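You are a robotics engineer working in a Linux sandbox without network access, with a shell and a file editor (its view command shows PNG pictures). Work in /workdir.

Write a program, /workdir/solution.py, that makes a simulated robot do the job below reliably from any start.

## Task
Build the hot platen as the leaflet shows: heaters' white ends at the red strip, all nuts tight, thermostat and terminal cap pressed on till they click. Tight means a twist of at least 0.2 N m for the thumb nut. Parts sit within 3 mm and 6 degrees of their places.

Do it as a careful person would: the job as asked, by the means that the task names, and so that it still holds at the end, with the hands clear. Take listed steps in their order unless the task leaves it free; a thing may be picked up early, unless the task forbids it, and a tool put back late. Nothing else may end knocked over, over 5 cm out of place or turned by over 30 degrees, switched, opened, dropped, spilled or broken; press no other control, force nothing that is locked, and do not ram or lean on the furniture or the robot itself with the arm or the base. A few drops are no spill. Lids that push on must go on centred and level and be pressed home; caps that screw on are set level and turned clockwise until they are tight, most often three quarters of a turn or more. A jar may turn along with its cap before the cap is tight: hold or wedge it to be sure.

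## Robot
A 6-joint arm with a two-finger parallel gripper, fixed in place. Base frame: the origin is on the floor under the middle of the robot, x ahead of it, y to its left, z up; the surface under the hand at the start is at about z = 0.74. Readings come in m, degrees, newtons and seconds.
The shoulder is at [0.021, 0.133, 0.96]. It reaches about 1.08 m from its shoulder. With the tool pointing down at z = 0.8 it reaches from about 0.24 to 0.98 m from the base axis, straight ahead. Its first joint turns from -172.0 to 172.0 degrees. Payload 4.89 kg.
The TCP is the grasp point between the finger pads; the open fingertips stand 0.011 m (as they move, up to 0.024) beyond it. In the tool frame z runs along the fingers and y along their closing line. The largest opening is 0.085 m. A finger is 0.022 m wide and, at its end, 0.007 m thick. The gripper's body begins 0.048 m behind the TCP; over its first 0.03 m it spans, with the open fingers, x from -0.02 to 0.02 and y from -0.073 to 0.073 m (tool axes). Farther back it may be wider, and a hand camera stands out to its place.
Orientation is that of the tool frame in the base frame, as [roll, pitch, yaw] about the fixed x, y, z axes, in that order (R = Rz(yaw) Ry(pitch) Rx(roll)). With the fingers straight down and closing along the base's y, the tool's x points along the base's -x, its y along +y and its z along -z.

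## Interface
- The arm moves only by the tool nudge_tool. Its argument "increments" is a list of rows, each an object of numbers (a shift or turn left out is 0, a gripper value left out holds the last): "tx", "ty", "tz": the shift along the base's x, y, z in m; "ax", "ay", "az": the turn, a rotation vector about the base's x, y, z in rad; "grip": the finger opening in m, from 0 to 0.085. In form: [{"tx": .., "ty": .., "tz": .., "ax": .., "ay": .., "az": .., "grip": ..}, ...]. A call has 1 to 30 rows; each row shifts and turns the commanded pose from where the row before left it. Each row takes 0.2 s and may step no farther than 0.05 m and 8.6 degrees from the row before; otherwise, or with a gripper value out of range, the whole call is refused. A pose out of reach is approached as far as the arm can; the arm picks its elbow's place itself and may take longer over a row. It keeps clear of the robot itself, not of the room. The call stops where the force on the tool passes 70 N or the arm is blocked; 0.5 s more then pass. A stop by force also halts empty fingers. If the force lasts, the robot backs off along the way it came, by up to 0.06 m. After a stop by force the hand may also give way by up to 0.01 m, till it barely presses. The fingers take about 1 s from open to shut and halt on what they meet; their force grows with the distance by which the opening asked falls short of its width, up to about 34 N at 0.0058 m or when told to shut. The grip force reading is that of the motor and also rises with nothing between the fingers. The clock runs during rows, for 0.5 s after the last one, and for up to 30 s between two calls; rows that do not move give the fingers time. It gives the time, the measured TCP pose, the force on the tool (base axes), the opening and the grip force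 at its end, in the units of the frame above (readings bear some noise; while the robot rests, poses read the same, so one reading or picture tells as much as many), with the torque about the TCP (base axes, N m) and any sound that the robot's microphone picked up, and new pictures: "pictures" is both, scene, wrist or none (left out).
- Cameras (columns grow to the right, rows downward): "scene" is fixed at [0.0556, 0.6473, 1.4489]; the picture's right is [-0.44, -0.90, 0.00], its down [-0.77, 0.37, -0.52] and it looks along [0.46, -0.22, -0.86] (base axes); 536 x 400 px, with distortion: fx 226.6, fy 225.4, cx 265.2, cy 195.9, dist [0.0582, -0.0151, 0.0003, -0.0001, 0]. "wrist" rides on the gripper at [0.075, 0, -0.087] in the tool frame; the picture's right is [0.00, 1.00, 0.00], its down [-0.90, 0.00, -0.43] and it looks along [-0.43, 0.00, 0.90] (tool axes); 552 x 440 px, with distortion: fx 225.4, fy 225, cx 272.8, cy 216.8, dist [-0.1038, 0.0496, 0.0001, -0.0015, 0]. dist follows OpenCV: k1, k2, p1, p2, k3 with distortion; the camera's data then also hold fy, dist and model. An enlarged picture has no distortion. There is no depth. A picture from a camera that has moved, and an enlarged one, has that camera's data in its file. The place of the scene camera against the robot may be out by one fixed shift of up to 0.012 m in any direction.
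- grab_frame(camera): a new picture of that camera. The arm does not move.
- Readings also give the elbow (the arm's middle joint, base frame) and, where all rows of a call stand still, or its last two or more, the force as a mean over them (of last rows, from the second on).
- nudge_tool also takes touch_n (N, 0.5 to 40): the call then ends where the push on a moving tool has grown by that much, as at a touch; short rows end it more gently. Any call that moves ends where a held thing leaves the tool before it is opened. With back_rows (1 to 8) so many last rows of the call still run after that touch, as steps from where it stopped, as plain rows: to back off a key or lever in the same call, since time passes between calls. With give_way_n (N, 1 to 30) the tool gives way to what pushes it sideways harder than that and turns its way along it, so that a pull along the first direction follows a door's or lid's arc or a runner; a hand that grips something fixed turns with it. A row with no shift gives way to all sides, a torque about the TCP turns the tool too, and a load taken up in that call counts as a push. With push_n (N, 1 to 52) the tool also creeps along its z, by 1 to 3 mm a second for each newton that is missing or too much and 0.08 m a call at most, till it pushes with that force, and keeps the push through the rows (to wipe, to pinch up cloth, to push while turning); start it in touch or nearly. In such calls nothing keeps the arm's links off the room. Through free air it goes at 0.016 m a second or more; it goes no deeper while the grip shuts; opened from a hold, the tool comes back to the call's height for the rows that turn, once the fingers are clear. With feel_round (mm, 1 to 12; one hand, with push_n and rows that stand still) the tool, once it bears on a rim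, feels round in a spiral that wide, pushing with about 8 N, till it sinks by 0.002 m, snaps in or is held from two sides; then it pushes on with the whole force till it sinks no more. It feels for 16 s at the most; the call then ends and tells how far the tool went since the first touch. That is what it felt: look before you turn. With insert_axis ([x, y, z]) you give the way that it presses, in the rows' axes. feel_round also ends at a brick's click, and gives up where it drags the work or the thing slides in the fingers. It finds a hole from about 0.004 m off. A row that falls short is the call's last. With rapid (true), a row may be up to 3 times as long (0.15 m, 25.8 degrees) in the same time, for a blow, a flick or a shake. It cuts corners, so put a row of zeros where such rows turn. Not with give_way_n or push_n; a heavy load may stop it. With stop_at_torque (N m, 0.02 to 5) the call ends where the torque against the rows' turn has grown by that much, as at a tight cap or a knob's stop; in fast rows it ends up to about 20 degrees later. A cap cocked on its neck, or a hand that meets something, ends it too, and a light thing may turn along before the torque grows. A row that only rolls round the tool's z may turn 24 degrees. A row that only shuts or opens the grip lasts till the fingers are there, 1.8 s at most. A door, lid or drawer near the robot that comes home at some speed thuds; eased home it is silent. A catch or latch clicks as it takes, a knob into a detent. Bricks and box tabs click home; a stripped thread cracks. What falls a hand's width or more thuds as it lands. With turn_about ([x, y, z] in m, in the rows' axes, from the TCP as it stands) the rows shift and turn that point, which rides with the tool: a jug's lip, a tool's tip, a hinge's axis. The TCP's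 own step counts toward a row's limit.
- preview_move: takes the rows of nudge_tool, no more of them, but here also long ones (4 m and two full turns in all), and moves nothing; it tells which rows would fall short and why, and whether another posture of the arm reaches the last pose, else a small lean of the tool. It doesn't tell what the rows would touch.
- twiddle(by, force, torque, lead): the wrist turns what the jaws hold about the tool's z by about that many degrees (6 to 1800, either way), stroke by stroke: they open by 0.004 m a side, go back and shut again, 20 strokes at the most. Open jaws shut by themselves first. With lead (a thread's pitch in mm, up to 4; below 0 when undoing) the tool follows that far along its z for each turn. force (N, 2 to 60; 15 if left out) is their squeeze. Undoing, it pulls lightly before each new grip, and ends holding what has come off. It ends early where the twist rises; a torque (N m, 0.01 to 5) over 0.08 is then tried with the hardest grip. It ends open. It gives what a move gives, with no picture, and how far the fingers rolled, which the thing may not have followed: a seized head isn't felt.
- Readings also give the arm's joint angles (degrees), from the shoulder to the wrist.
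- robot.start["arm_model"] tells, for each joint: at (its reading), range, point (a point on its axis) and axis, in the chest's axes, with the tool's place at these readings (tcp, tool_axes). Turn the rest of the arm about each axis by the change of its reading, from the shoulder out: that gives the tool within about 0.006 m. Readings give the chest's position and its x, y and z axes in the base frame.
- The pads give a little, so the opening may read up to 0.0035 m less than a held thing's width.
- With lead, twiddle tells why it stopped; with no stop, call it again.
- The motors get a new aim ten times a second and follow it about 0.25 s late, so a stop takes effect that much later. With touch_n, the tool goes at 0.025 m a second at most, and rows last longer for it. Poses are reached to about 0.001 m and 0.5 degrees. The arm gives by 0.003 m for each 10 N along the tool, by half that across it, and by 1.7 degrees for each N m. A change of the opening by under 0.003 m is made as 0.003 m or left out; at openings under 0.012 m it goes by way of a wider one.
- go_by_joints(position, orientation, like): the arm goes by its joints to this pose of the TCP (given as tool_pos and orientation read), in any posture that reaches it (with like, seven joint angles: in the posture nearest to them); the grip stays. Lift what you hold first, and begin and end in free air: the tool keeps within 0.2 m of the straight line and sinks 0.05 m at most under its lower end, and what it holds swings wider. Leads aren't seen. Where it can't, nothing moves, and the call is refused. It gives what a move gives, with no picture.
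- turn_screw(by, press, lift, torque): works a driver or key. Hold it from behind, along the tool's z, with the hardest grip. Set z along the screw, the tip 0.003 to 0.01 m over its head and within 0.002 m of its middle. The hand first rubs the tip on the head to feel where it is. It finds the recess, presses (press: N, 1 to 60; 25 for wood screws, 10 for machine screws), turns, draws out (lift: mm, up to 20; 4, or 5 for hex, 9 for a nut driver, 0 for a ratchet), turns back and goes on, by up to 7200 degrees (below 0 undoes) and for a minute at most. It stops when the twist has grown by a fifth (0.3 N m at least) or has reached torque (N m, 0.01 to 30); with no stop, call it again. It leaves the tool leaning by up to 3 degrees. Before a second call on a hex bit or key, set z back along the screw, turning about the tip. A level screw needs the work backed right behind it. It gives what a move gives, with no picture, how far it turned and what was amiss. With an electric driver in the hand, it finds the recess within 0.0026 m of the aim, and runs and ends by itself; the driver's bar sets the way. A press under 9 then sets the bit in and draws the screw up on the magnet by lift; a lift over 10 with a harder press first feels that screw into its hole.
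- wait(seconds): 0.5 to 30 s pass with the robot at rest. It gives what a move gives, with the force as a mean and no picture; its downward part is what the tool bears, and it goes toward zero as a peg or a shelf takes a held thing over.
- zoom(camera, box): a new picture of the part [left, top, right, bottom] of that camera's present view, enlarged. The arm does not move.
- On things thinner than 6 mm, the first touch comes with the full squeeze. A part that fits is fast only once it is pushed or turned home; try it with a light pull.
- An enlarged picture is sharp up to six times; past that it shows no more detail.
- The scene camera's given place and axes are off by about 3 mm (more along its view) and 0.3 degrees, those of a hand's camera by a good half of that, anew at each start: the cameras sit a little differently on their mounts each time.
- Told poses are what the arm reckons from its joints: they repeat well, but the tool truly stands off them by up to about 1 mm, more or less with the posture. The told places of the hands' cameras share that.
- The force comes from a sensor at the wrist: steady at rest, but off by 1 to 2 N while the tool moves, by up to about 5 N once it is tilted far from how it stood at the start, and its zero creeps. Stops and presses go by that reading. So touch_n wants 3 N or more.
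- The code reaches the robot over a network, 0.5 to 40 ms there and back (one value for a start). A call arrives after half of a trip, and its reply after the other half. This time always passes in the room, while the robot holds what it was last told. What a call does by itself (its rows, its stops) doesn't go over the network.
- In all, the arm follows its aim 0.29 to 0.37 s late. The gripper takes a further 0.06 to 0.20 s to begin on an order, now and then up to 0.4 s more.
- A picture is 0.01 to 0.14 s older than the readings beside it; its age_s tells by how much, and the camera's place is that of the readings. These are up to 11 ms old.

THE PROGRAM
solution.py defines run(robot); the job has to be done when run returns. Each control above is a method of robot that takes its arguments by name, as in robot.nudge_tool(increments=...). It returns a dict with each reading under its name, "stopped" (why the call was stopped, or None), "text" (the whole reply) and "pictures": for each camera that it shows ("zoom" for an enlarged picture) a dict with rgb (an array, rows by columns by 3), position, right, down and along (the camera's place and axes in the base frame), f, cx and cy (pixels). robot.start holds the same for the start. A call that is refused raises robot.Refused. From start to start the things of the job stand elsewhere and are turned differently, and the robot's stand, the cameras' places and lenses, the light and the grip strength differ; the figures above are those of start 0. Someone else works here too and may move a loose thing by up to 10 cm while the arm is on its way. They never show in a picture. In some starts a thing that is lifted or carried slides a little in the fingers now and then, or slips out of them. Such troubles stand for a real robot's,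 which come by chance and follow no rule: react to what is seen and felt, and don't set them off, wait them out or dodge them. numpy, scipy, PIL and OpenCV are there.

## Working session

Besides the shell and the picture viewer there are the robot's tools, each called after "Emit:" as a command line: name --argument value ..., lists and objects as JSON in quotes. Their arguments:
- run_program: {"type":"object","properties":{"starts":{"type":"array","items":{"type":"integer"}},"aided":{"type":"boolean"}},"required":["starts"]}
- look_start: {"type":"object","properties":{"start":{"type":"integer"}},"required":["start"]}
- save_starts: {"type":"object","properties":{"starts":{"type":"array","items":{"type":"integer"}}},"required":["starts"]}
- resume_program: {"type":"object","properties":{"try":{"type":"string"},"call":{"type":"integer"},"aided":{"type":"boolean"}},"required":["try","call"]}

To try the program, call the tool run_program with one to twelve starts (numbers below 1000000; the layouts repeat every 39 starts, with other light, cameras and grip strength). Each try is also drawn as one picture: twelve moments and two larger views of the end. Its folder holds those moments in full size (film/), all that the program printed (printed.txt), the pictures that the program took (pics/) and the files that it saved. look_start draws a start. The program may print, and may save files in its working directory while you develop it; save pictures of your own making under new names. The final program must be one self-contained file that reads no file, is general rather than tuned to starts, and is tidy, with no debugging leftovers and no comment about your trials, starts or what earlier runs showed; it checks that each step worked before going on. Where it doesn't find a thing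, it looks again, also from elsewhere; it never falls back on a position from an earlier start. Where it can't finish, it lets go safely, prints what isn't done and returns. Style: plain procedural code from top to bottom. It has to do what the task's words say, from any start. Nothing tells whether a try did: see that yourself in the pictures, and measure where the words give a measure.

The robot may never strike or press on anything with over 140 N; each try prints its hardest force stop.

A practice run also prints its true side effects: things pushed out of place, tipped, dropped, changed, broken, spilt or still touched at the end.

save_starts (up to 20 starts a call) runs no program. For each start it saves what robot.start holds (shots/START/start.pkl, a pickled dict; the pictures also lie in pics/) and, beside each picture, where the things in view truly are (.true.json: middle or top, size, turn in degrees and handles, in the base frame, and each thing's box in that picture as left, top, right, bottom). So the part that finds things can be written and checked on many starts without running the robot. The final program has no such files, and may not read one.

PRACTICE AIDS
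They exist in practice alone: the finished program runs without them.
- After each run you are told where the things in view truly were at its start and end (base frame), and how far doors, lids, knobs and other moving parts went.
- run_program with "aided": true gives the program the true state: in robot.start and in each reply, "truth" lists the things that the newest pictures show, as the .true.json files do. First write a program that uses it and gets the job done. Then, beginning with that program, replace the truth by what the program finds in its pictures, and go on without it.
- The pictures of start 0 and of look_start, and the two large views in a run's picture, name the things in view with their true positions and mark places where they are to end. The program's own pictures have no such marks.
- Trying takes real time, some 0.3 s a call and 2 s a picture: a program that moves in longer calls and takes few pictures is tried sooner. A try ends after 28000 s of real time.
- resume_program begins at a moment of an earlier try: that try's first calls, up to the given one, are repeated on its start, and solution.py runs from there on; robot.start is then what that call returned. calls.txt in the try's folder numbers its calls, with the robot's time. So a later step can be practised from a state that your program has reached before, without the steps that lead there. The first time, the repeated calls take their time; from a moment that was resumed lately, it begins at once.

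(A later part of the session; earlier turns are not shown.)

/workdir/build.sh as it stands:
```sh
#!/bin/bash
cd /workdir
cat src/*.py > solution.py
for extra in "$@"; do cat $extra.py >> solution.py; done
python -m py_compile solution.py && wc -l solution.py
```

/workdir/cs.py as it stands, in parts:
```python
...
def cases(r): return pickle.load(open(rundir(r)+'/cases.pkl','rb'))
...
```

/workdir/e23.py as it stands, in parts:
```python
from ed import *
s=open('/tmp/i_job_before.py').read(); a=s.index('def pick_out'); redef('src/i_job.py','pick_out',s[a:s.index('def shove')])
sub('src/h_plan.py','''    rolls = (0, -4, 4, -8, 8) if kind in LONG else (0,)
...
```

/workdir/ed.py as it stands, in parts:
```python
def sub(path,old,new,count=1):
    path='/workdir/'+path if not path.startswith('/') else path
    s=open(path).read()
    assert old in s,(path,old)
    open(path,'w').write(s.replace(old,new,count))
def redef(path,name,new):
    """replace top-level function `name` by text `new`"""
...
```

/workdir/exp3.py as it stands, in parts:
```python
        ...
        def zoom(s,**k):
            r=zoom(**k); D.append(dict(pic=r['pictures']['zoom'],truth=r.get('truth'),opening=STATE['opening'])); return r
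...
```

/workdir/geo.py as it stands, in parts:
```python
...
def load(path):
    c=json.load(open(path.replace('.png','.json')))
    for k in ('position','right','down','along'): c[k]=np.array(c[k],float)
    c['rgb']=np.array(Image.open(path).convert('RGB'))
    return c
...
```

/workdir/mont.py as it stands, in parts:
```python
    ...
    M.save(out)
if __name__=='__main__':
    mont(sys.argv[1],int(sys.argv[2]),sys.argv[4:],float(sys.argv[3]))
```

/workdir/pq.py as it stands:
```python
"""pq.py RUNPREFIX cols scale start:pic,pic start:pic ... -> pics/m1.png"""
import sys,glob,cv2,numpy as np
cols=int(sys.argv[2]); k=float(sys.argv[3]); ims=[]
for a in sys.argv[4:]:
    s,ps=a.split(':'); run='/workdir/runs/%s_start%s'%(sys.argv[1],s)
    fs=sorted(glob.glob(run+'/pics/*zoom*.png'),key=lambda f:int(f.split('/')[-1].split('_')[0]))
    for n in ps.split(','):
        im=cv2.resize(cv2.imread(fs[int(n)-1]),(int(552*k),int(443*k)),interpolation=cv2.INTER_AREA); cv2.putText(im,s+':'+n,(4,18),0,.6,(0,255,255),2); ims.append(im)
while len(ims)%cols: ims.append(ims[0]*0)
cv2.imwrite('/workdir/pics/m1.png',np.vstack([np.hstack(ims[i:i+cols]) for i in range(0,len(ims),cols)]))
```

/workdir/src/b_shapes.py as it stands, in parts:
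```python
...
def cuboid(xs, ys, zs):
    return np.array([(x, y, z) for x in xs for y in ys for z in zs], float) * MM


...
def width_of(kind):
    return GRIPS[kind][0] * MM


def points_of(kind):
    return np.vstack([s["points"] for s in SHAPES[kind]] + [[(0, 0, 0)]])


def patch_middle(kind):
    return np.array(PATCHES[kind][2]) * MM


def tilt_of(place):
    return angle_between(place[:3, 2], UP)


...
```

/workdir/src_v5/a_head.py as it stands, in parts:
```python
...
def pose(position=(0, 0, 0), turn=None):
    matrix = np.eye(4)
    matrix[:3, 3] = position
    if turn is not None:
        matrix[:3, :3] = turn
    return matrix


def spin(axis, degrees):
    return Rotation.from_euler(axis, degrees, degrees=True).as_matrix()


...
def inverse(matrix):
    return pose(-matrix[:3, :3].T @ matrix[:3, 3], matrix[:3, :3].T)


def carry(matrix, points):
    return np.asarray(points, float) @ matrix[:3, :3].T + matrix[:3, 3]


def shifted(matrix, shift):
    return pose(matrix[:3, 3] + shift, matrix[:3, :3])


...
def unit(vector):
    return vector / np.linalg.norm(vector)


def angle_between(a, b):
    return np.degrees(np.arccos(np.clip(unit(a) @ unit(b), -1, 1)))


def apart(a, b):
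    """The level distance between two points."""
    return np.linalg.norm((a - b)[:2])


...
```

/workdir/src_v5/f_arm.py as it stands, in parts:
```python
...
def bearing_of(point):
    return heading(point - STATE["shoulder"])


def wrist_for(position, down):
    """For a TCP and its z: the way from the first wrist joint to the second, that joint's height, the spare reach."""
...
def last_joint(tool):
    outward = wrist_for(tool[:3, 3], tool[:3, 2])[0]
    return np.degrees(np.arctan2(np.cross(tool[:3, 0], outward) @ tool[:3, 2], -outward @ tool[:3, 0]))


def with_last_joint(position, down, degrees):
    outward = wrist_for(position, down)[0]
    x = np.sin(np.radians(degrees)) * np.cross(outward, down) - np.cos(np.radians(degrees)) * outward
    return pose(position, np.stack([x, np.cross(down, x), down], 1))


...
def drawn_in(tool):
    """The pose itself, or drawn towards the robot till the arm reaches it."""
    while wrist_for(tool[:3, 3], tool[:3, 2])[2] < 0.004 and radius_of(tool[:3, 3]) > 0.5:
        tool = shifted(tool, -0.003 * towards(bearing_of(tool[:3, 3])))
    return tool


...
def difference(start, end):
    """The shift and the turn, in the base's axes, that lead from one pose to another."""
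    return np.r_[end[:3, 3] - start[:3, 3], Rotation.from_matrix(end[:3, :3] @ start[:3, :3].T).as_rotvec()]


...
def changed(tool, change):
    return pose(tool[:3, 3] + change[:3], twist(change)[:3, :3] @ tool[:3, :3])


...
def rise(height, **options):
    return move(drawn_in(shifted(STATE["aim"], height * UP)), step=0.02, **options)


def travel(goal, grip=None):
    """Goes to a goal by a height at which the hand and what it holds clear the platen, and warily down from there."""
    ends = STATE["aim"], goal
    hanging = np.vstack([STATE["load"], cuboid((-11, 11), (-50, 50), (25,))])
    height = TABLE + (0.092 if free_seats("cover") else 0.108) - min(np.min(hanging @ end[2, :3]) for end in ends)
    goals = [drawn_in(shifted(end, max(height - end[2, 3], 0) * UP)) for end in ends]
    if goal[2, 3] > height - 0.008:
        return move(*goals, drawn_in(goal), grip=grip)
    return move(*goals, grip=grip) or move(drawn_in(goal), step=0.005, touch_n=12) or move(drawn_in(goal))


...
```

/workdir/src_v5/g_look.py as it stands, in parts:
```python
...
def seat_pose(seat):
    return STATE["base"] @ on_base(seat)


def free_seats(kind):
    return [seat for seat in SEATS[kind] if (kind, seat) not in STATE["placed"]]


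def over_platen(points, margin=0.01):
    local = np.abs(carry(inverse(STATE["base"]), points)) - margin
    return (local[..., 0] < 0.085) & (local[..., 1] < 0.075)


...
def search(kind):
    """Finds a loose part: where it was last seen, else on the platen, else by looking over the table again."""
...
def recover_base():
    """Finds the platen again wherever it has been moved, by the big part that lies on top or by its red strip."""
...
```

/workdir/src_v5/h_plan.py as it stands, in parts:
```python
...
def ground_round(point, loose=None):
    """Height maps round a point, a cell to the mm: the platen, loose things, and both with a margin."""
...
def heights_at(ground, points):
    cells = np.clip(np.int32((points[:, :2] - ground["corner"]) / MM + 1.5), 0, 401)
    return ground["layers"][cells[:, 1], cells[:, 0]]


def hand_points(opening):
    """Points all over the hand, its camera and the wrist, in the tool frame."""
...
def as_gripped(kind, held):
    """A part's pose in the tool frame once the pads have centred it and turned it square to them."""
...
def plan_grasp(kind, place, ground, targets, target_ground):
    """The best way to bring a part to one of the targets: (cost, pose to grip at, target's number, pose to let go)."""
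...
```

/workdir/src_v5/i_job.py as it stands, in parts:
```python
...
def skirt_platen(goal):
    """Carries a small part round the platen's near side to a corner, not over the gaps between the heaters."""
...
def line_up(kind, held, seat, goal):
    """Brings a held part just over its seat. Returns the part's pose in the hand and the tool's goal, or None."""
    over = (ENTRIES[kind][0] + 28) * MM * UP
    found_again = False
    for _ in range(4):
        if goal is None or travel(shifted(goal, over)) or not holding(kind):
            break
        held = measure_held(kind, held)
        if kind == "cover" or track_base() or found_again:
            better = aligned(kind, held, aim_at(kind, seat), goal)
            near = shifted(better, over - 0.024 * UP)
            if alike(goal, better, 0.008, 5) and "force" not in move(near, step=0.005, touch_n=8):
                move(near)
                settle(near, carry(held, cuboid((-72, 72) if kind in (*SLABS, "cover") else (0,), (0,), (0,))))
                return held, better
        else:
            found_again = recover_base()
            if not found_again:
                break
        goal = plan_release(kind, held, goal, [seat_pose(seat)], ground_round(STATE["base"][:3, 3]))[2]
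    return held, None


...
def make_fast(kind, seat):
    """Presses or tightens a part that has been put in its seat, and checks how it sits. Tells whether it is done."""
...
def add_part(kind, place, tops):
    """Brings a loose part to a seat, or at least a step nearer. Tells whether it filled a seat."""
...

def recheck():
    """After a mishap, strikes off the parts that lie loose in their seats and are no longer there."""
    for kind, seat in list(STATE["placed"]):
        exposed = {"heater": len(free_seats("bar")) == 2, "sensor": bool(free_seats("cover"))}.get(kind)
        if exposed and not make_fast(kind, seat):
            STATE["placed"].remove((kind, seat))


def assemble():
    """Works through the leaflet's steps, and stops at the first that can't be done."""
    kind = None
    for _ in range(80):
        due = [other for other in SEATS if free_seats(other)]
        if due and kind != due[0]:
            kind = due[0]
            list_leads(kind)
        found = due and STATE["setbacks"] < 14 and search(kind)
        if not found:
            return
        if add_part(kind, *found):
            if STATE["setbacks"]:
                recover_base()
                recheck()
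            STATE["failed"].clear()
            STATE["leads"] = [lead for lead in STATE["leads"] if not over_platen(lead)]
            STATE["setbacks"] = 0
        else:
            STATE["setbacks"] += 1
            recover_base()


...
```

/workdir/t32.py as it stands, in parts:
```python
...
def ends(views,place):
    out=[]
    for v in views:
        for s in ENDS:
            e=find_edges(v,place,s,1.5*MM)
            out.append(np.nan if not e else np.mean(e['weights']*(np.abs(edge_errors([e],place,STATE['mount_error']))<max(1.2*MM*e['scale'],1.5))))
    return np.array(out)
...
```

```bash
cd /workdir && cat > t60.py <<'E'
import sys,importlib,numpy as np,pickle
S=importlib.import_module(sys.argv[1]); from scipy.spatial.transform import Rotation
S.STATE.update(shoulder=np.array([0.021,0.133,0.96]),placed=[(k,s) for k in list(S.SEATS)[:6] for s in S.SEATS[k]])
for name,tp,to,cov,turn,base,gyaw in (("23",[0.9856,0.3823,0.8261],[180,-30.4,60],[0.99,0.39,0.7695],76,[0.637,0.523,0.74],60-121),("24",[1.0052,0.1949,0.8273],[179.6,-20.1,60.5],[1.008,0.2,0.7695],-152,[0.601,0.417,0.74],167.2)):
    tool=S.pose(tp,S.spin("xyz",to)); held=S.inverse(tool)@S.pose(cov,S.spin("z",turn))
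    S.STATE.update(base=S.pose(base,S.spin("z",-45)),aim=tool,tool=tool,load=S.carry(held,S.points_of("cover")),clicked=False)
    goal=S.shifted(S.seat_pose(S.SEATS["cover"][0])@S.inverse(held),0.041*S.UP)
    rim=S.carry(held,S.cuboid((-90,90),(-80,80),(0,)))
    out=[]
    class R:
        def nudge_tool(self,increments,**k):
            t=S.STATE["aim"]
            for r in increments:
                t=S.changed(t,np.array([r.get(a,0) for a in ("tx","ty","tz","ax","ay","az")])); P=S.carry(t,rim); i=P[:,2].argmin()
                out.append("%.0fmm/%.0fdeg/%.0f"%(1e3*S.apart(t[:3,3],S.STATE["base"][:3,3]),S.tilt_of(t@held),1e3*(P[i,2]-0.74)))
            return dict(tool_pos=t[:3,3],orientation=Rotation.from_matrix(t[:3,:3]).as_euler("xyz",degrees=True),gripper_width=.034,force=[0,0,0],stopped=None)
    S.STATE["robot"]=R(); S.travel(goal); print(name,"distance/tilt/lowest corner (studs 78):",' '.join(out[::2]))
E
python t60.py final_v5; for f in runs/0[34]*/log.txt; do awk -v f=$f '/> add_part/{k=$6} /recover_base \[/{gsub(/[\[\]]/," "); if (($5*$5+$6*$6)>100) print f,k,$3,$5,$6,$10}' $f; done
```

```text
23 distance/tilt/lowest corner (studs 78): 374mm/0deg/61 359mm/4deg/83 336mm/12deg/67 312mm/20deg/52 288mm/28deg/40 265mm/34deg/35 241mm/39deg/35 218mm/42deg/40 194mm/45deg/30 170mm/46deg/23 147mm/43deg/21 123mm/40deg/23 99mm/36deg/28 76mm/30deg/39 52mm/22deg/53 29mm/13deg/69 7mm/4deg/85 9mm/0deg/92 9mm/0deg/87 9mm/0deg/82 9mm/0deg/82
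24 distance/tilt/lowest corner (studs 78): 446mm/0deg/61 401mm/1deg/89 340mm/3deg/85 279mm/6deg/80 218mm/8deg/76 158mm/6deg/81 97mm/3deg/85 36mm/1deg/90 6mm/0deg/92 6mm/0deg/87 6mm/0deg/82 6mm/0deg/82
```

```bash
cd /workdir && python - <<'E'
import glob,re,numpy as np,pickle,importlib
S=importlib.import_module('final_v5')
for f in sorted(glob.glob('runs/0*/log.txt')):
    kind=None
    for l in open(f):
        m=re.search(r'> add_part (\w+)',l)
        if m: kind=m[1]
        m=re.search(r' p(\d+) +(recover_base|track_base) \[([^\]]*)\]',l)
        if m:
            v=np.array(m[3].split(),float)
            if np.hypot(*v[:2])>4: print(f.split('/')[1],kind,'p'+m[1],m[2],v[[0,1,5]])
sag={}
for f in sorted(glob.glob('runs/04[2-8]*/cases.pkl')):
    for c in pickle.load(open(f,'rb')):
        if c['name']=='measure_held':
            k,h=c['args']; P=S.points_of(k); T=c['tool']
            sag.setdefault(k,[]).append(1e3*(S.carry(T@h,P)[:,2].min()-S.carry(T@c['result'],P)[:,2].min()))
for k,v in sag.items(): print(k,len(v),np.round(np.sort(v)[-8:],1))
E
```

```text
021_start6 block p119 track_base [-4.2 -0.2 -2.2]
022_start1 block p189 track_base [-7.   2.1 -0.1]
042_start95 heater p50 recover_base [-0.8 -6.4 -1.7]
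046_start134 sensor p64 track_base [-5.  -0.9 -1.3]
048_start162 spacer p124 track_base [ 3.3  2.6 -0.3]
heater 207 [0.5 0.5 0.5 0.6 0.6 0.6 0.7 0.8]
thermostat 45 [0.  0.  0.  0.  0.  0.  0.1 0.1]
sensor 49 [0.1 0.1 0.1 0.1 0.1 0.2 0.2 0.3]
bar 88 [1.5 1.7 1.7 1.7 2.4 3.2 5.6 7.9]
block 92 [0.9 1.2 1.8 4.  4.3 4.6 5.  8. ]
spacer 180 [0.2 0.2 0.2 0.2 0.2 0.3 0.3 1.3]
cover 44 [0.4 0.4 0.5 0.5 0.6 2.3 5.5 5.8]
nut 178 [0.1 0.2 1.2 1.4 1.5 2.6 4.  4.2]
cap 43 [0.2 0.2 0.2 0.2 0.2 0.2 0.2 0.3]
```

```bash
cd /workdir && grep -E " p1(1[4-9]|2[0-7]) " runs/048_start162/log.txt | cut -c1-210; grep -n "def route" -A9 src/*.py | head -3; ls src
```

```text
   593 c378 p114   track_base [ 0.9 0.1 -0. -0. 0. -0.2] best 0.73 of 3
   593 c379 p115   aim_at [-0.2 -0.4 -0. -0. 0. -0. ] best 1.00 of 1
   598 c382 p115  line_up  -> ([ -0.  0.3 27.4 -180. -0.1 180. ],[ 445.3 574.6 817.1 -180.  0.1 -104.7]) 
   598 c382 p115  start [ -0.1 -0.2 32.1 -179.7 0.2 -104.7]
   602 c384 p115  lower  -> True 
   605 c387 p116   track_base [-0.2 0.1 -0. -0. 0. -0.1] best 0.76 of 2
   605 c388 p117   offset_in_seat spacer (-72,52,51,0) 0 -> [-0.4 -0.2 0.5 -0.1 -0.1 -0. ] 
   605 c388 p117   offset_in_seat  best 0.60 of 3
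   605 c388 p117       vs truth [-1.  -0.7 -0.9] tilt 0 0.1
   605 c388 p117  finish  -> True 
   605 c388 p117 add_part  -> True 
   605 c388 p117 > inspect spacer [415 387 752]
   608 c390 p118     drift [0.26 0.24 0.18] [0.24 0.05 0.01]
   608 c390 p118  sightings ({}) spacer -> (([415 389 752],0),([573 395 752],0),([541 552 752],0)) 
   611 c392 p119     drift [-0.01  0.27  0.27] [ 0.24  0.04 -0.02]
   611 c392 p119  identify ([414.9 388.1 739.3 0. 0.1 0. ],0.897)
   611 c392 p119  identify ([415. 388. 739.5 0. 0.1 0. ],0.902)
   611 c392 p119 inspect  -> ([415. 388. 740. 0. 0. 0.],({},{})) 
   611 c392 p119     vs truth [-0. -1.  0.] tilt 0 0.0
   611 c392 p119 > add_part spacer [415. 388. 740. 0. 0. 0.] ({},{})
   611 c392 p119  plan_grasp  -> (1.06,[ 415. 388. 767.4 180.  0. -150. ],1,[ 547.3 473.4 817. 180.  0. -165. ]) 
   620 c396 p120   refit d[-1. 0.1 -0.1 0. -0. 0. ] best 1.00 of 3
   620 c396 p120       vs truth [-1.  -0.9 -0.1] tilt 0 0.0
   624 c399 p120  take  -> [ -0.5 0. 26.8 180. -0.1 180. ] 
   629 c401 p120  skirt_platen  ->  
   630 c403 p121   measure_held [ -0.7 0.3 26.9 179.9 -0. 180. ] d[ 0.2 0.3 -0.2 -0.1 -0. 0. ] best 0.75 of 4
   630 c403 p121       vs truth [-1.6 -0.7 -0.9] tilt 0 0.1
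   630 c404 p122   track_base [-0.4 -0.8 0. 0. -0. 0.2] best 0.74 of 3
   630 c405 p123   aim_at [ 0. 0.3 0. -0. -0. -0. ] best 0.99 of 1
   633 c407 p123  line_up  -> ([ -0.7 0.3 26.9 179.9 -0. 180. ],[ 546.2 473. 816.6 179.9 0. -165. ]) 
   633 c407 p123  start [ 0.1 -0.1 31.7 179.9 -0.1 -164.7]
   637 c409 p123     . nudge_tool {'touch_n': 5} [ 0.   0.2 15. ] F [0.5, 0.7, 2.3]  0.016   stopped in row 6: the force on the tool changed by as much as was asked; th
   638 c410 p123     . nudge_tool {'push_n': 5} [ 0.   0.2 15. ] F [-0.1, -0.2, 6.1] [0.07, 0.03, 4.68] 0.016   
   656 c412 p123     . nudge_tool {'push_n': 8, 'feel_round': 1.5} [ 0.1  0.3 15. ] F [-1.1, -3.7, 10.2] [-1.72, -0.64, 9.18] 0.016   
   658 c414 p123     . nudge_tool {'touch_n': 5} [ 0.1  0.4 15. ] F [0.5, 0.0, 1.4]  0.016   stopped in row 2: the force on the tool changed by as much as was asked; th
   660 c415 p123     . nudge_tool {'push_n': 5} [ 0.   0.4 15. ] F [-0.2, -0.7, 5.7] [-0.14, -0.49, 4.52] 0.016   
   670 c417 p123     . nudge_tool {'push_n': 8, 'feel_round': 3} [ 2.1 -1.1  0.3] F [0.3, -0.1, 1.8] [-1.35, -0.67, 7.98] 0.016   stopped in row 3: it sank and bears again, or is held from two sides; the c
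   670 c417 p123  lower  -> True 
   673 c420 p124   track_base [ 3.3 2.6 -0. 0. -0. -0.3] best 0.76 of 3
   673 c421 p125   offset_in_seat spacer (72,52,51,0) 0 -> [-0.3 -0.1 -0.4 0.2 -0.3 0. ] 
   673 c421 p125   offset_in_seat  best 0.59 of 3
   673 c421 p125       vs truth [-0.7 -0.4 -1.8] tilt 0 0.3
   673 c421 p125  finish  -> True 
   673 c421 p125 add_part  -> True 
   673 c421 p125 > inspect spacer [538 547 752]
   676 c423 p126  sightings ({}) spacer -> (([575 397 752],0),([538 550 752],0)) 
   679 c425 p127     drift [-0.51 -0.16 -0.21] [-0.03  0.15 -0.06]
   679 c425 p127  identify ([539.1 550.4 738.6 0. -0. -0. ],0.975)
   679 c425 p127  identify ([539. 550.5 738.8 0. -0. -0. ],0.975)
   679 c425 p127 inspect  -> ([539.1 550.4 740. 0. 0. -0. ],({},{})) 
   679 c425 p127     vs truth [-0.9  0.4  0. ] tilt 0 0.0
   679 c425 p127 > add_part spacer [539.1 550.4 740. 0. 0. -0. ] ({},{})
   679 c425 p127  plan_grasp  -> (1.29,[ 539.1 550.4 767.4 -180.  0. -135. ],0,[477. 399. 817. 180. 0. 149.9]) 
src/f_arm.py:58:def route(start, end):
src/f_arm.py-59-    """The goals that lead to end without winding the last joint past its stop."""
src/f_arm.py-60-    first, last = last_joint(start), last_joint(end)
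a_head.py
b_shapes.py
c_fit.py
e_find.py
f_arm.py
g_look.py
h_plan.py
i_job.py
```

```bash
cd /workdir && python pq.py 048 5 0.55 162:$(seq -s, 116 125)
```

```text
(no output)
```

View /workdir/pics/m1.png

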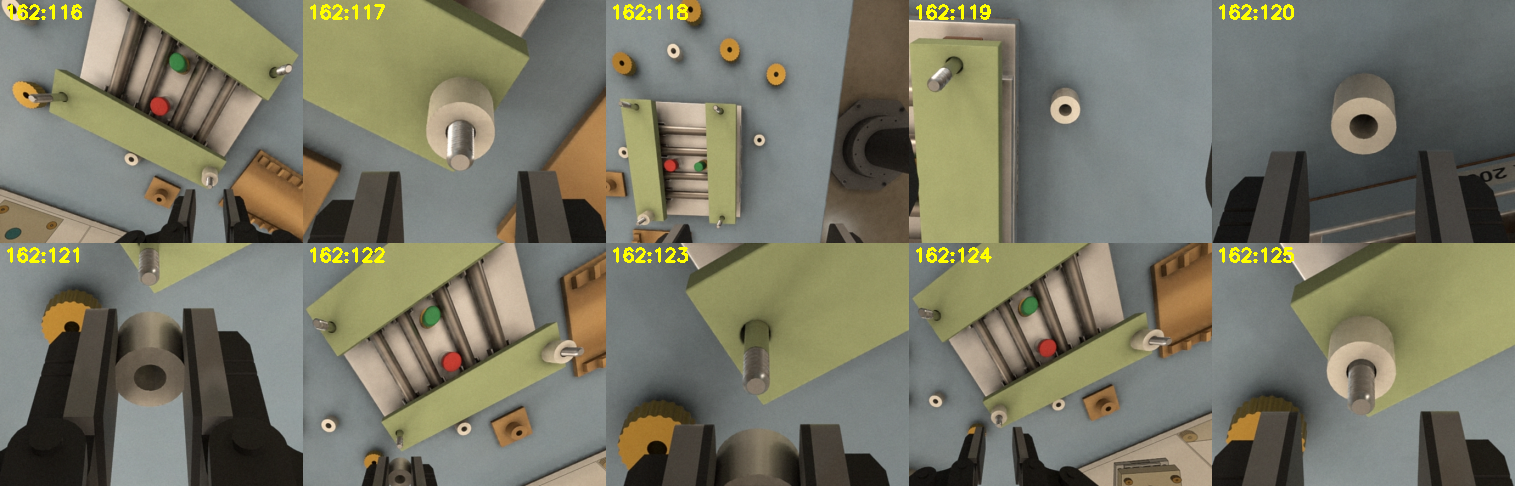

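```bash
cd /workdir && cat ed.py | head -20; python - <<'E'
from ed import *
sub('src/f_arm.py','''def route(start, end):
    """The goals that lead to end without winding the last joint past its stop."""
    first, last = last_joint(start), last_joint(end)
    count = int(abs(last - first) // 60) + 1
    between = [(start * (1 - share) + end * share, first + (last - first) * share)
               for share in np.arange(1, count) / count]
    return [drawn_in(with_last_joint(mix[:3, 3], unit(mix[:3, 2]), joint)) for mix, joint in between] + [end]
''','''def overhang():
    """How far a held part stands out from the fingers."""
    return np.max(np.linalg.norm(STATE["load"], axis=1) - 0.05, initial=0)


def route(start, end):
    """The goals that lead to end without winding the last joint past its stop or tipping a big part."""
    first, last = last_joint(start), last_joint(end)
    count = int(abs(last - first) // 60) + 1
    change = difference(start, end)
    swing = first - last + bearing_of(end[:3, 3]) - bearing_of(start[:3, 3])
    swing += (np.degrees(change[5]) - swing + 180) % 360 - 180
    goals = []
    for share in np.arange(1, count) / count:
        mix = start * (1 - share) + end * share
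        if overhang():
            goals.append(pose(mix[:3, 3], spin("z", swing * share) @ start[:3, :3]))
        else:
            goals.append(with_last_joint(mix[:3, 3], unit(mix[:3, 2]), first + (last - first) * share))
    return [*map(drawn_in, goals), end]
''')
sub('src/f_arm.py','''    hanging = np.vstack([STATE["load"], cuboid((-11, 11), (-50, 50), (25,))])
    height = TABLE + (0.092 if free_seats("cover") else 0.108) - min(np.min(hanging @ end[2, :3]) for end in ends)
''','''    hanging = np.vstack([STATE["load"], cuboid((-11, 11), (-50, 50), (25,))])
    depth = max(np.max(-hanging @ tool[2, :3]) for tool in (ends[0], *route(*ends))) + 0.25 * overhang()
    height = TABLE + (0.092 if free_seats("cover") else 0.108) + depth
''')
sub('src/i_job.py','''def recheck():
    """After a mishap, strikes off the parts that lie loose in their seats and are no longer there."""
    for kind, seat in list(STATE["placed"]):
        exposed = {"heater": len(free_seats("bar")) == 2, "sensor": bool(free_seats("cover"))}.get(kind)
        if exposed and not make_fast(kind, seat):
            STATE["placed"].remove((kind, seat))
''','''def recheck():
    """After a mishap, strikes off the loosely seated parts that are no longer there. Tells whether all were."""
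    booked = list(STATE["placed"])
    for kind, seat in booked:
        exposed = {"heater": len(free_seats("bar")) == 2, "sensor": bool(free_seats("cover"))}.get(kind)
        if exposed and not make_fast(kind, seat):
            STATE["placed"].remove((kind, seat))
    return STATE["placed"] == booked
''')
E
python - <<'E'
import json,glob
for f in sorted(glob.glob('/workdir/shots/*/pics/*scene*.true.json'))[:4]:
    for t in json.load(open(f)) if isinstance(json.load(open(f)),list) else json.load(open(f))['things']:
        if 'leaflet' in t['name']: print(f,t)
E
ls *.py | tr '\n' ' '
```

```text
def sub(path,old,new,count=1):
    path='/workdir/'+path if not path.startswith('/') else path
    s=open(path).read()
    assert old in s,(path,old)
    open(path,'w').write(s.replace(old,new,count))
def redef(path,name,new):
    """replace top-level function `name` by text `new`"""
    import re
    path='/workdir/'+path
    s=open(path).read()
    m=re.search(r'^def %s\(.*?(?=^\S|\Z)'%name,s,re.S|re.M) 
    start=s.index('def %s('%name) if s.startswith('def %s('%name) else s.index('\ndef %s('%name)+1
    n=re.search(r'\n\n\n(?=\S)',s[start:])
    end=start+n.start()+1 if n else len(s)
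    open(path,'w').write(s[:start]+new.strip('\n')+'\n'+s[end:] if new.strip() else s[:start]+s[end+2:])
ba0.py bench.py cross.py cs.py dev.py drop.py e1.py e10.py e11.py e12.py e13.py e14.py e15.py e16.py e17.py e18.py e19.py e2.py e20.py e21.py e22.py e23.py e3.py e4.py e5.py e6.py e7.py e8.py e9.py ed.py exp1.py exp2.py exp3.py exp_head.py final_v5.py geo.py lib0.py meas.py meas2.py mkres.py modeA.py modeB.py mont.py off.py p1.py p2.py p3.py p4.py p5.py pm.py pq.py probe1.py resume.py slips.py slips2.py sm.py solution.py stop_nut.py t1.py t10.py t11.py t12.py t13.py t14.py t15.py t16.py t17.py t18.py t19.py t2.py t20.py t21.py t22.py t23.py t24.py t25.py t26.py t27.py t28.py t29.py t3.py t30.py t31.py t32.py t33.py t34.py t35.py t36.py t37.py t38.py t39.py t4.py t40.py t41.py t42.py t43.py t44.py t45.py t46.py t47.py t48.py t49.py t5.py t50.py t51.py t52.py t53.py t6.py t60.py t7.py t8.py t9.py 
```

```bash
cd /workdir && python - <<'E'
from ed import *
redef('src/f_arm.py','route','''
def route(start, end):
    """The goals that lead to end without winding the last joint past its stop or tipping a big part."""
    first, last = last_joint(start), last_joint(end)
    count = int(abs(last - first) // 60) + 1
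    goals = []
    for share in np.arange(1, count) / count:
        mix = start * (1 - share) + end * share
        tool = with_last_joint(mix[:3, 3], unit(mix[:3, 2]), first + (last - first) * share)
        if overhang():
            top = unit(tool[:3, :3] @ mix[2, :3])
            tool = changed(tool, np.r_[0, 0, 0, np.cross(top, UP) / np.sinc(angle_between(top, UP) / 180)])
        goals.append(drawn_in(tool))
    return goals + [end]
''')
sub('src/i_job.py','''        if not found:
            return
        if add_part(kind, *found):
            if STATE["setbacks"]:
                recover_base()
                recheck()
''','''        if not found:
            return
        if kind == "cover" and STATE["setbacks"] and not over_platen(found[0][:3, 3], 0.07) and not recheck():
            continue
        if add_part(kind, *found):
            if STATE["setbacks"]:
                recheck()
''')
sub('src/i_job.py','''    booked = list(STATE["placed"])
''','''    recover_base()
    booked = list(STATE["placed"])
''')
E
./build.sh && cp solution.py cur.py && python t60.py cur; find shots -name "*.true.json" | head -3; python - <<'E'
import json,glob
n=0
for f in sorted(glob.glob('/workdir/shots/**/*.true.json',recursive=True)):
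    d=json.load(open(f)); d=d if isinstance(d,list) else d.get('things',[])
    for t in d:
        if 'leaflet' in t['name'] and n<3: print(f,t); n+=1
E
```

```text
1824 solution.py
23 distance/tilt/lowest corner (studs 78): 372mm/0deg/71 352mm/0deg/112 319mm/0deg/112 286mm/0deg/112 253mm/0deg/112 223mm/0deg/112 193mm/0deg/112 165mm/0deg/112 138mm/0deg/112 123mm/0deg/112 109mm/0deg/112 96mm/0deg/112 85mm/0deg/112 59mm/0deg/112 33mm/0deg/112 8mm/0deg/112 9mm/0deg/112 9mm/0deg/108 9mm/0deg/99 9mm/0deg/91 9mm/0deg/82 9mm/0deg/82
24 distance/tilt/lowest corner (studs 78): 450mm/0deg/57 429mm/0deg/112 368mm/0deg/112 308mm/0deg/112 247mm/0deg/112 187mm/0deg/112 126mm/0deg/112 66mm/0deg/112 6mm/0deg/112 6mm/0deg/112 6mm/0deg/102 6mm/0deg/92 6mm/0deg/82 6mm/0deg/82
shots/3/pics/000_wrist.true.json
shots/3/pics/000_scene.true.json
shots/83/pics/000_wrist.true.json
```

```bash
cd /workdir && head -c 700 shots/3/pics/000_scene.true.json; echo; grep -l leaflet shots/*/pics/*.true.json | wc -l; grep -h -o '{[^{}]*leaflet[^{}]*}' shots/*/pics/*.true.json | head -3; python pq.py 049 2 1.0 23:130 24:141
```

```text
{"time_s": 0.0, "things": [{"name": "cartridge heater", "centre": [0.519, 0.8, 0.746], "size": [0.012, 0.13, 0.012], "yaw": -158.0, "tilt": 0, "foot_top_z": [0.74, 0.752], "box": [217, 161, 232, 168]}, {"name": "cartridge heater", "centre": [0.472, 0.649, 0.758], "size": [0.012, 0.13, 0.012], "yaw": -43.0, "tilt": 0, "foot_top_z": [0.752, 0.764], "box": [221, 169, 230, 179]}, {"name": "cartridge heater", "centre": [0.498, 0.624, 0.758], "size": [0.012, 0.13, 0.012], "yaw": -43.0, "tilt": 0, "foot_top_z": [0.752, 0.764], "box": [226, 169, 235, 180]}, {"name": "cartridge heater", "centre": [0.524, 0.599, 0.758], "size": [0.012, 0.13, 0.012], "yaw": -43.0, "tilt": 0, "foot_top_z":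 [0.752, 0.764
0
```

View /workdir/runs/050_start23/film.png

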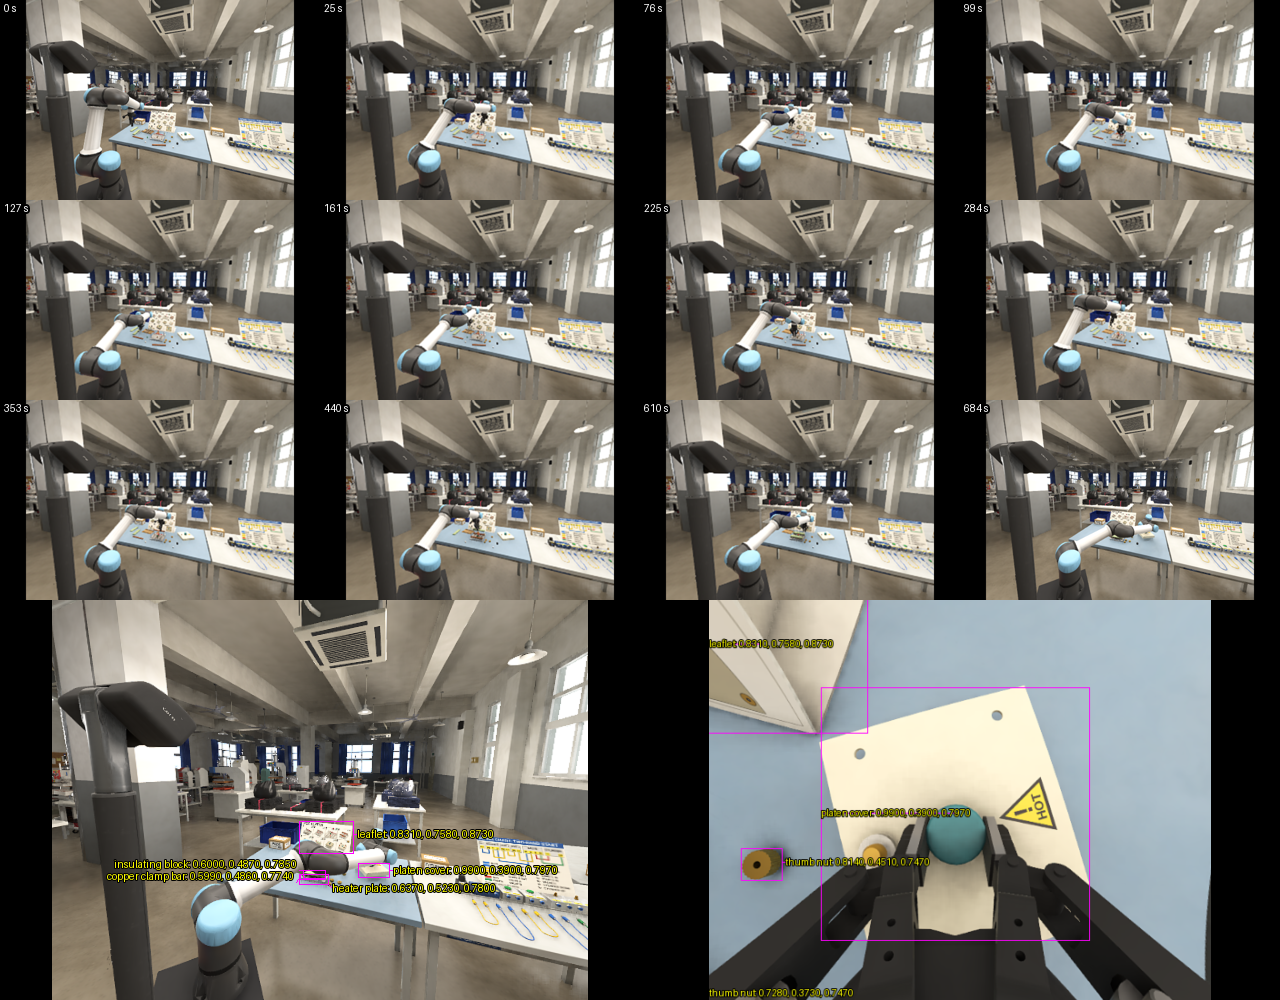

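```bash
cd /workdir && cat > t61.py <<'E'
import sys,importlib,numpy as np,pickle,glob,warnings
warnings.filterwarnings("ignore")
from multiprocessing import Pool
S=importlib.import_module(sys.argv[1]); from scipy.spatial.transform import Rotation
hands={k:S.hand_points(S.width_of(k)+.006) for k in S.SEATS}
def job(f):
    rng=np.random.default_rng(int(f.split('start')[1].split('/')[0])); res=[]
    for c in pickle.load(open(f,'rb')):
        if c['name']!='inspect' or c['result'] is None or c['args'][0]=='base': continue
        kind=c['args'][0]
        for rep in range(8 if kind=='cover' else 1):
            if kind in('spacer','nut') and rng.random()<.6: continue
            place=c['result']; mid=S.carry(place,S.patch_middle(kind))
            place=S.pose(mid+np.r_[rng.uniform(-.06,.06,2),0],S.spin('z',rng.uniform(0,360)))@S.pose(-mid)@place
            S.STATE.update(shoulder=c['shoulder'],placed=c['placed'],base=c['base'],hands=hands,failed=[],clicked=False,load=np.zeros((0,3)))
            if S.over_platen(S.carry(place,S.points_of(kind))).any() or not S.free_seats(kind): continue
            g=S.ground_round(c['base'][:3,3]); seats=S.free_seats(kind)
            cost,tool,n,goal=S.plan_grasp(kind,place,S.ground_round(place[:3,3]),[S.seat_pose(s) for s in seats],g)
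            if tool is None or cost>22: continue
            held=S.as_gripped(kind,S.inverse(tool)@place); P=S.points_of(kind)
            lo,hi=P.min(0)*1e3,P.max(0)*1e3
            full=S.carry(held,S.cuboid(*[np.linspace(a,b,int((b-a)/5)+2) for a,b in zip(lo[:2],hi[:2])],(lo[2],)) if kind in('cover','bar','block') else P)
            S.STATE.update(aim=tool,tool=tool,load=S.carry(held,P)); path=[]
            class R:
                def nudge_tool(self,increments,**k):
                    t=S.STATE["aim"]
                    for r in increments:
                        d=np.array([r.get(a,0) for a in ("tx","ty","tz","ax","ay","az")])
                        for _ in range(4):
                            t=S.changed(t,d/4)
                            if not k: path.append(t)
                    return dict(tool_pos=t[:3,3],orientation=Rotation.from_matrix(t[:3,:3]).as_euler("xyz",degrees=True),gripper_width=.034,force=[0,0,0],stopped=None)
            S.STATE["robot"]=R(); S.rise(.03); path.clear()
            if kind=='spacer': S.skirt_platen(goal)
            S.travel(S.shifted(goal,(S.ENTRIES[kind][0]+28)*S.MM*S.UP))
            pts=np.vstack([full,hands[kind]]); clear=1; spare=1; joint=0; leaf=1; wz=1
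            for t in path:
                q=S.carry(t,pts); h=S.heights_at(g,q)[:,0]
                if h.any(): clear=min(clear,(q[:,2]-.74-h)[h>0].min())
                _,z,sp=S.wrist_for(t[:3,3],t[:3,2]); spare=min(spare,sp); wz=min(wz,z-.74); joint=max(joint,abs(S.last_joint(t)))
                l=S.carry(S.inverse(c['base']),q); m=(np.abs(l[:,0])<.26)&(l[:,2]<.27)
                if m.any(): leaf=min(leaf,(.235+.4*l[m,2]-l[m,1]).min())
            res.append((kind,clear,spare,joint/1e3,leaf,wz,S.angle_between(tool[:3,2],-S.UP)/1e3,max(S.tilt_of(t@held) for t in path)/1e3))
    return res
if __name__=='__main__':
    R=sum(Pool().map(job,sorted(glob.glob('runs/04[2-8]*/cases.pkl'))),[])
    for k in S.SEATS:
        v=np.array([r[1:] for r in R if r[0]==k])*1e3
        print(k,len(v),'clear',np.sort(v[:,0])[:4].round(),'spare',v[:,1].min().round(),'joint',v[:,2].max().round(),'leaf',np.sort(v[:,3])[:4].round(),'wrist',v[:,4].min().round(),'lean',v[:,5].max().round(),'tilt',v[:,6].max().round())
E
nproc; time OMP_NUM_THREADS=1 python t61.py final_v5; OMP_NUM_THREADS=1 python t61.py cur
```

```text
2multiprocessing.pool.RemoteTraceback: 
"""
Traceback (most recent call last):
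  File "/workdir/t61.py", line 18, in job
    cost,tool,n,goal=S.plan_grasp(kind,place,S.ground_round(place[:3,3]),[S.seat_pose(s) for s in seats],g)
                     ~~~~~~~~~~~~^^^^^^^^^^^^^^^^^^^^^^^^^^^^^^^^^^^^^^^^^^^^^^^^^^^^^^^^^^^^^^^^^^^^^^^^^^
  File "/workdir/final_v5.py", line 1298, in plan_grasp
    more, number, goal = plan_release(kind, held, tool, targets, target_ground, best[0] - cost)
                         ~~~~~~~~~~~~^^^^^^^^^^^^^^^^^^^^^^^^^^^^^^^^^^^^^^^^^^^^^^^^^^^^^^^^^^
  File "/workdir/final_v5.py", line 1274, in plan_release
    cost += 15 * apart(carry(tool, STATE["mount"][:3, 3]), np.mean(targets, axis=0)[:3, 3])
                                   ~~~~~^^^^^^^^^
KeyError: 'mount'
"""

The above exception was the direct cause of the following exception:

Traceback (most recent call last):
  File "/workdir/t61.py", line 46, in <module>
    R=sum(Pool().map(job,sorted(glob.glob('runs/04[2-8]*/cases.pkl'))),[])
          ~~~~~~~~~~^^^^^^^^^^^^^^^^^^^^^^^^^^^^^^^^^^^^^^^^^^^^^^^^^^
KeyError: 'mount'

real	0m0.613s
user	0m0.705s
sys	0m0.083s
multiprocessing.pool.RemoteTraceback: 
"""
Traceback (most recent call last):
  File "/workdir/t61.py", line 18, in job
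    cost,tool,n,goal=S.plan_grasp(kind,place,S.ground_round(place[:3,3]),[S.seat_pose(s) for s in seats],g)
                     ~~~~~~~~~~~~^^^^^^^^^^^^^^^^^^^^^^^^^^^^^^^^^^^^^^^^^^^^^^^^^^^^^^^^^^^^^^^^^^^^^^^^^^
  File "/workdir/cur.py", line 1310, in plan_grasp
    more, number, goal = plan_release(kind, held, tool, targets, target_ground, best[0] - cost)
                         ~~~~~~~~~~~~^^^^^^^^^^^^^^^^^^^^^^^^^^^^^^^^^^^^^^^^^^^^^^^^^^^^^^^^^^
  File "/workdir/cur.py", line 1286, in plan_release
    cost += 15 * apart(carry(tool, STATE["mount"][:3, 3]), np.mean(targets, axis=0)[:3, 3])
                                   ~~~~~^^^^^^^^^
KeyError: 'mount'
"""

The above exception was the direct cause of the following exception:

Traceback (most recent call last):
  File "/workdir/t61.py", line 46, in <module>
    R=sum(Pool().map(job,sorted(glob.glob('runs/04[2-8]*/cases.pkl'))),[])
          ~~~~~~~~~~^^^^^^^^^^^^^^^^^^^^^^^^^^^^^^^^^^^^^^^^^^^^^^^^^^
KeyError: 'mount'
```

```bash
cd /workdir && sed -i "s/S.STATE.update(shoulder=c\['shoulder'\],/S.STATE.update(mount=c['mount'],shoulder=c['shoulder'],/" t61.py; time OMP_NUM_THREADS=1 python t61.py final_v5 2>&1 | tail -12; OMP_NUM_THREADS=1 python t61.py cur 2>&1 | tail -12
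```

```text
heater 182 clear [12. 12. 12. 12.] spare 5.0 joint 166.0 leaf [-4. -1.  1. 10.] wrist 265.0 lean 20.0 tilt 12.0
thermostat 48 clear [12. 13. 14. 19.] spare 5.0 joint 12.0 leaf [-13.  -5.  -3.   6.] wrist 262.0 lean 20.0 tilt 0.0
sensor 44 clear [12. 12. 13. 13.] spare 5.0 joint 146.0 leaf [-6.  8. 10. 14.] wrist 170.0 lean 62.0 tilt 93.0
bar 89 clear [15. 16. 16. 16.] spare 5.0 joint 117.0 leaf [-20. -19.  53.  94.] wrist 298.0 lean 5.0 tilt 4.0
block 93 clear [17. 17. 19. 20.] spare 4.0 joint 163.0 leaf [-69. -47. -30. -27.] wrist 172.0 lean 45.0 tilt 8.0
spacer 59 clear [19. 20. 26. 26.] spare 7.0 joint 94.0 leaf [26. 35. 51. 52.] wrist 192.0 lean 45.0 tilt 86.0
cover 352 clear [-24. -22. -19. -14.] spare 4.0 joint 166.0 leaf [-89. -67. -62. -58.] wrist 192.0 lean 45.0 tilt 33.0
nut 65 clear [11. 12. 12. 12.] spare 48.0 joint 124.0 leaf [ 86. 100. 113. 120.] wrist 191.0 lean 30.0 tilt 91.0
cap 44 clear [13. 14. 19. 19.] spare 35.0 joint 10.0 leaf [148. 199. 199. 210.] wrist 311.0 lean 0.0 tilt 0.0
heater 182 clear [17. 17. 17. 17.] spare 4.0 joint 166.0 leaf [-4. -1.  1. 10.] wrist 266.0 lean 20.0 tilt 10.0
thermostat 48 clear [12. 13. 14. 19.] spare 5.0 joint 12.0 leaf [-13.  -5.  -3.   6.] wrist 262.0 lean 20.0 tilt 0.0
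sensor 44 clear [12. 12. 13. 13.] spare 5.0 joint 146.0 leaf [-6.  8. 10. 14.] wrist 170.0 lean 62.0 tilt 93.0
bar 89 clear [26. 26. 26. 26.] spare 5.0 joint 117.0 leaf [-19. -11.  54.  99.] wrist 300.0 lean 5.0 tilt 4.0
block 93 clear [26. 26. 26. 27.] spare 4.0 joint 163.0 leaf [-67. -46. -29. -26.] wrist 174.0 lean 45.0 tilt 8.0
spacer 59 clear [19. 20. 26. 26.] spare 7.0 joint 94.0 leaf [27. 35. 51. 52.] wrist 195.0 lean 45.0 tilt 86.0
cover 352 clear [3. 3. 3. 3.] spare 4.0 joint 166.0 leaf [-82. -61. -59. -57.] wrist 194.0 lean 45.0 tilt 0.0
nut 65 clear [11. 12. 12. 12.] spare 48.0 joint 124.0 leaf [ 86. 100. 113. 120.] wrist 191.0 lean 30.0 tilt 91.0
cap 44 clear [13. 14. 19. 19.] spare 35.0 joint 10.0 leaf [148. 199. 199. 210.] wrist 311.0 lean 0.0 tilt 0.0
real	2m1.128s
user	3m28.013s
sys	0m0.324s
```

```bash
cd /workdir && cat > solution.py <<'E'
def run(robot):
    for r in (robot.start, robot.grab_frame(camera="wrist"), robot.grab_frame(camera="scene"), robot.zoom(camera="wrist", box=[0, 0, 150, 120])):
        print([t for t in r.get("truth") or [] if "leaflet" in t["name"] or "stand" in t["name"]])
E
```

```text
(no output)
```

Emit:
resume_program --try "049_start23" --call 433 --aided true

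```text
start 23: the program ran to its end; ended at 684 s after 3 calls; force stops 0; side effects: platen cover is still touched; picture: runs/053_start23/film.png
truly, at the start (base frame, m): cartridge heater middle [0.476, 0.784, 0.746], turned 127.0 degrees; cartridge heater middle [0.573, 0.763, 0.758], turned -53.0 degrees; cartridge heater middle [0.594, 0.735, 0.758], turned -53.0 degrees; cartridge heater middle [0.615, 0.706, 0.758], turned -53.0 degrees; heat sensor middle [0.508, 0.572, 0.754], turned -122.0 degrees; copper clamp bar middle [0.4, 0.645, 0.745], turned -51.0 degrees; insulating block middle [0.427, 0.803, 0.746], turned 45.0 degrees; copper clamp bar middle [0.575, 0.368, 0.745], turned -29.0 degrees; insulating block middle [0.421, 0.922, 0.746], turned 39.0 degrees; platen cover middle [0.991, 0.391, 0.767], turned 76.0 degrees; white spacer middle [0.455, 0.495, 0.747], turned -90.0 degrees; white spacer middle [0.761, 0.545, 0.747], turned 129.0 degrees; white spacer middle [0.775, 0.584, 0.747], turned 129.0 degrees; safety thermostat middle [0.727, 0.689, 0.749], turned 63.0 degrees; terminal cap middle [0.785, 0.296, 0.749], turned 13.0 degrees; thumb nut middle [0.663, 0.387, 0.747], turned -41.0 degrees
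truly, at the end (base frame, m): copper clamp bar middle [0.599, 0.486, 0.774], turned -45.0 degrees; insulating block middle [0.6, 0.487, 0.785], turned -45.0 degrees; platen cover middle [0.99, 0.39, 0.797], turned 76.0 degrees; thumb nut middle [0.728, 0.373, 0.747], turned -39.0 degrees; thumb nut middle [0.814, 0.451, 0.747], turned -79.0 degrees; heater plate middle [0.637, 0.523, 0.78], turned -45.0 degrees; leaflet middle [0.831, 0.758, 0.873], turned -45.0 degrees
[{'name': 'leaflet', 'centre': [0.831, 0.758, 0.873], 'size': [0.42, 0.193, 0.265], 'yaw': -45.0, 'tilt': 0, 'foot_top_z': [0.74, 1.005]}]
[{'name': 'leaflet', 'centre': [0.831, 0.758, 0.873], 'size': [0.42, 0.193, 0.265], 'yaw': -45.0, 'tilt': 0, 'foot_top_z': [0.74, 1.005]}]
[{'name': 'leaflet', 'centre': [0.831, 0.758, 0.873], 'size': [0.42, 0.193, 0.265], 'yaw': -45.0, 'tilt': 0, 'foot_top_z': [0.74, 1.005]}]
[{'name': 'leaflet', 'centre': [0.831, 0.758, 0.873], 'size': [0.42, 0.193, 0.265], 'yaw': -45.0, 'tilt': 0, 'foot_top_z': [0.74, 1.005]}]
```

```bash
cd /workdir && python - <<'E'
import numpy as np
L={20:((.495,.523),(.714,.785,-48),(.837,.346),[(.289,.83),(.192,.901)]),21:((.636,.524),(.91,.735,-42),(1.039,.358),[(.427,.803),(.272,.801)]),22:((.636,.523),(.823,.83,-44),(1.021,.367),[(.39,.763),(.34,.893)]),23:((.637,.523),(.831,.758,-45),(.991,.391),[(.427,.803),(.421,.922)]),24:((.601,.417),(.915,.619,-46),(1.009,.2),[(.392,.697)]),25:((.53,.487),(.777,.731,-49),(.786,.224),[(.392,.926)]),26:((.565,.522),(.795,.738,-45),(.858,.335),[(.347,.824),(.498,.875)]),27:((.53,.558),(.846,.729,-39),(.825,.351),[(.465,.875)]),28:((.459,.489),(.659,.739,-44),(.797,.241),[(.274,.774)]),31:((.495,.524),(.708,.798,-50),(.823,.24),[(.288,.925)])}
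for s,(b,l,c,bl) in L.items():
    a=np.radians(l[2]); R=np.array([[np.cos(a),np.sin(a)],[-np.sin(a),np.cos(a)]])
    def d(p,q,r,z):
        P=np.abs((np.linspace(p,q,100)-l[:2])@R.T)-[.21,.0965-.364*z]; return round(1e3*(np.linalg.norm(np.maximum(P,0),axis=1).min()-r))
    print(s,'cover',d(c,b,.12,.11),'blocks',[d(p,np.add(b,.037),.083,.1) for p in bl])
E
./build.sh dev
```

```text
20 cover 87 blocks [143, 143]
21 cover 56 blocks [138, 145]
22 cover 104 blocks [155, 150]
23 cover 29 blocks [108, 63]
24 cover 87 blocks [171]
25 cover 159 blocks [72]
26 cover 85 blocks [116, 8]
27 cover 131 blocks [65]
28 cover 116 blocks [105]
31 cover 138 blocks [113]
1934 solution.py
```

```bash
cd /workdir && cat > inside.py <<'E'
"""inside.py PREFIX starts... : the last picture of the open platen (sensor, thermostat), rectified, and the one with the bare heaters"""
import sys,glob,json,cv2,numpy as np
ims=[]
for s in sys.argv[2:]:
    run='/workdir/runs/%s_start%s'%(sys.argv[1],s)
    fs=sorted(glob.glob(run+'/pics/*zoom*.png'),key=lambda f:int(f.split('/')[-1].split('_')[0]))
    print(s,len(fs),end='; ')
E
python inside.py 049 $(seq 20 31)
```

```text
20 177; 21 188; 22 195; 23 185; 24 195; 25 189; 26 175; 27 181; 28 193; 29 183; 30 177; 31 188; 
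```

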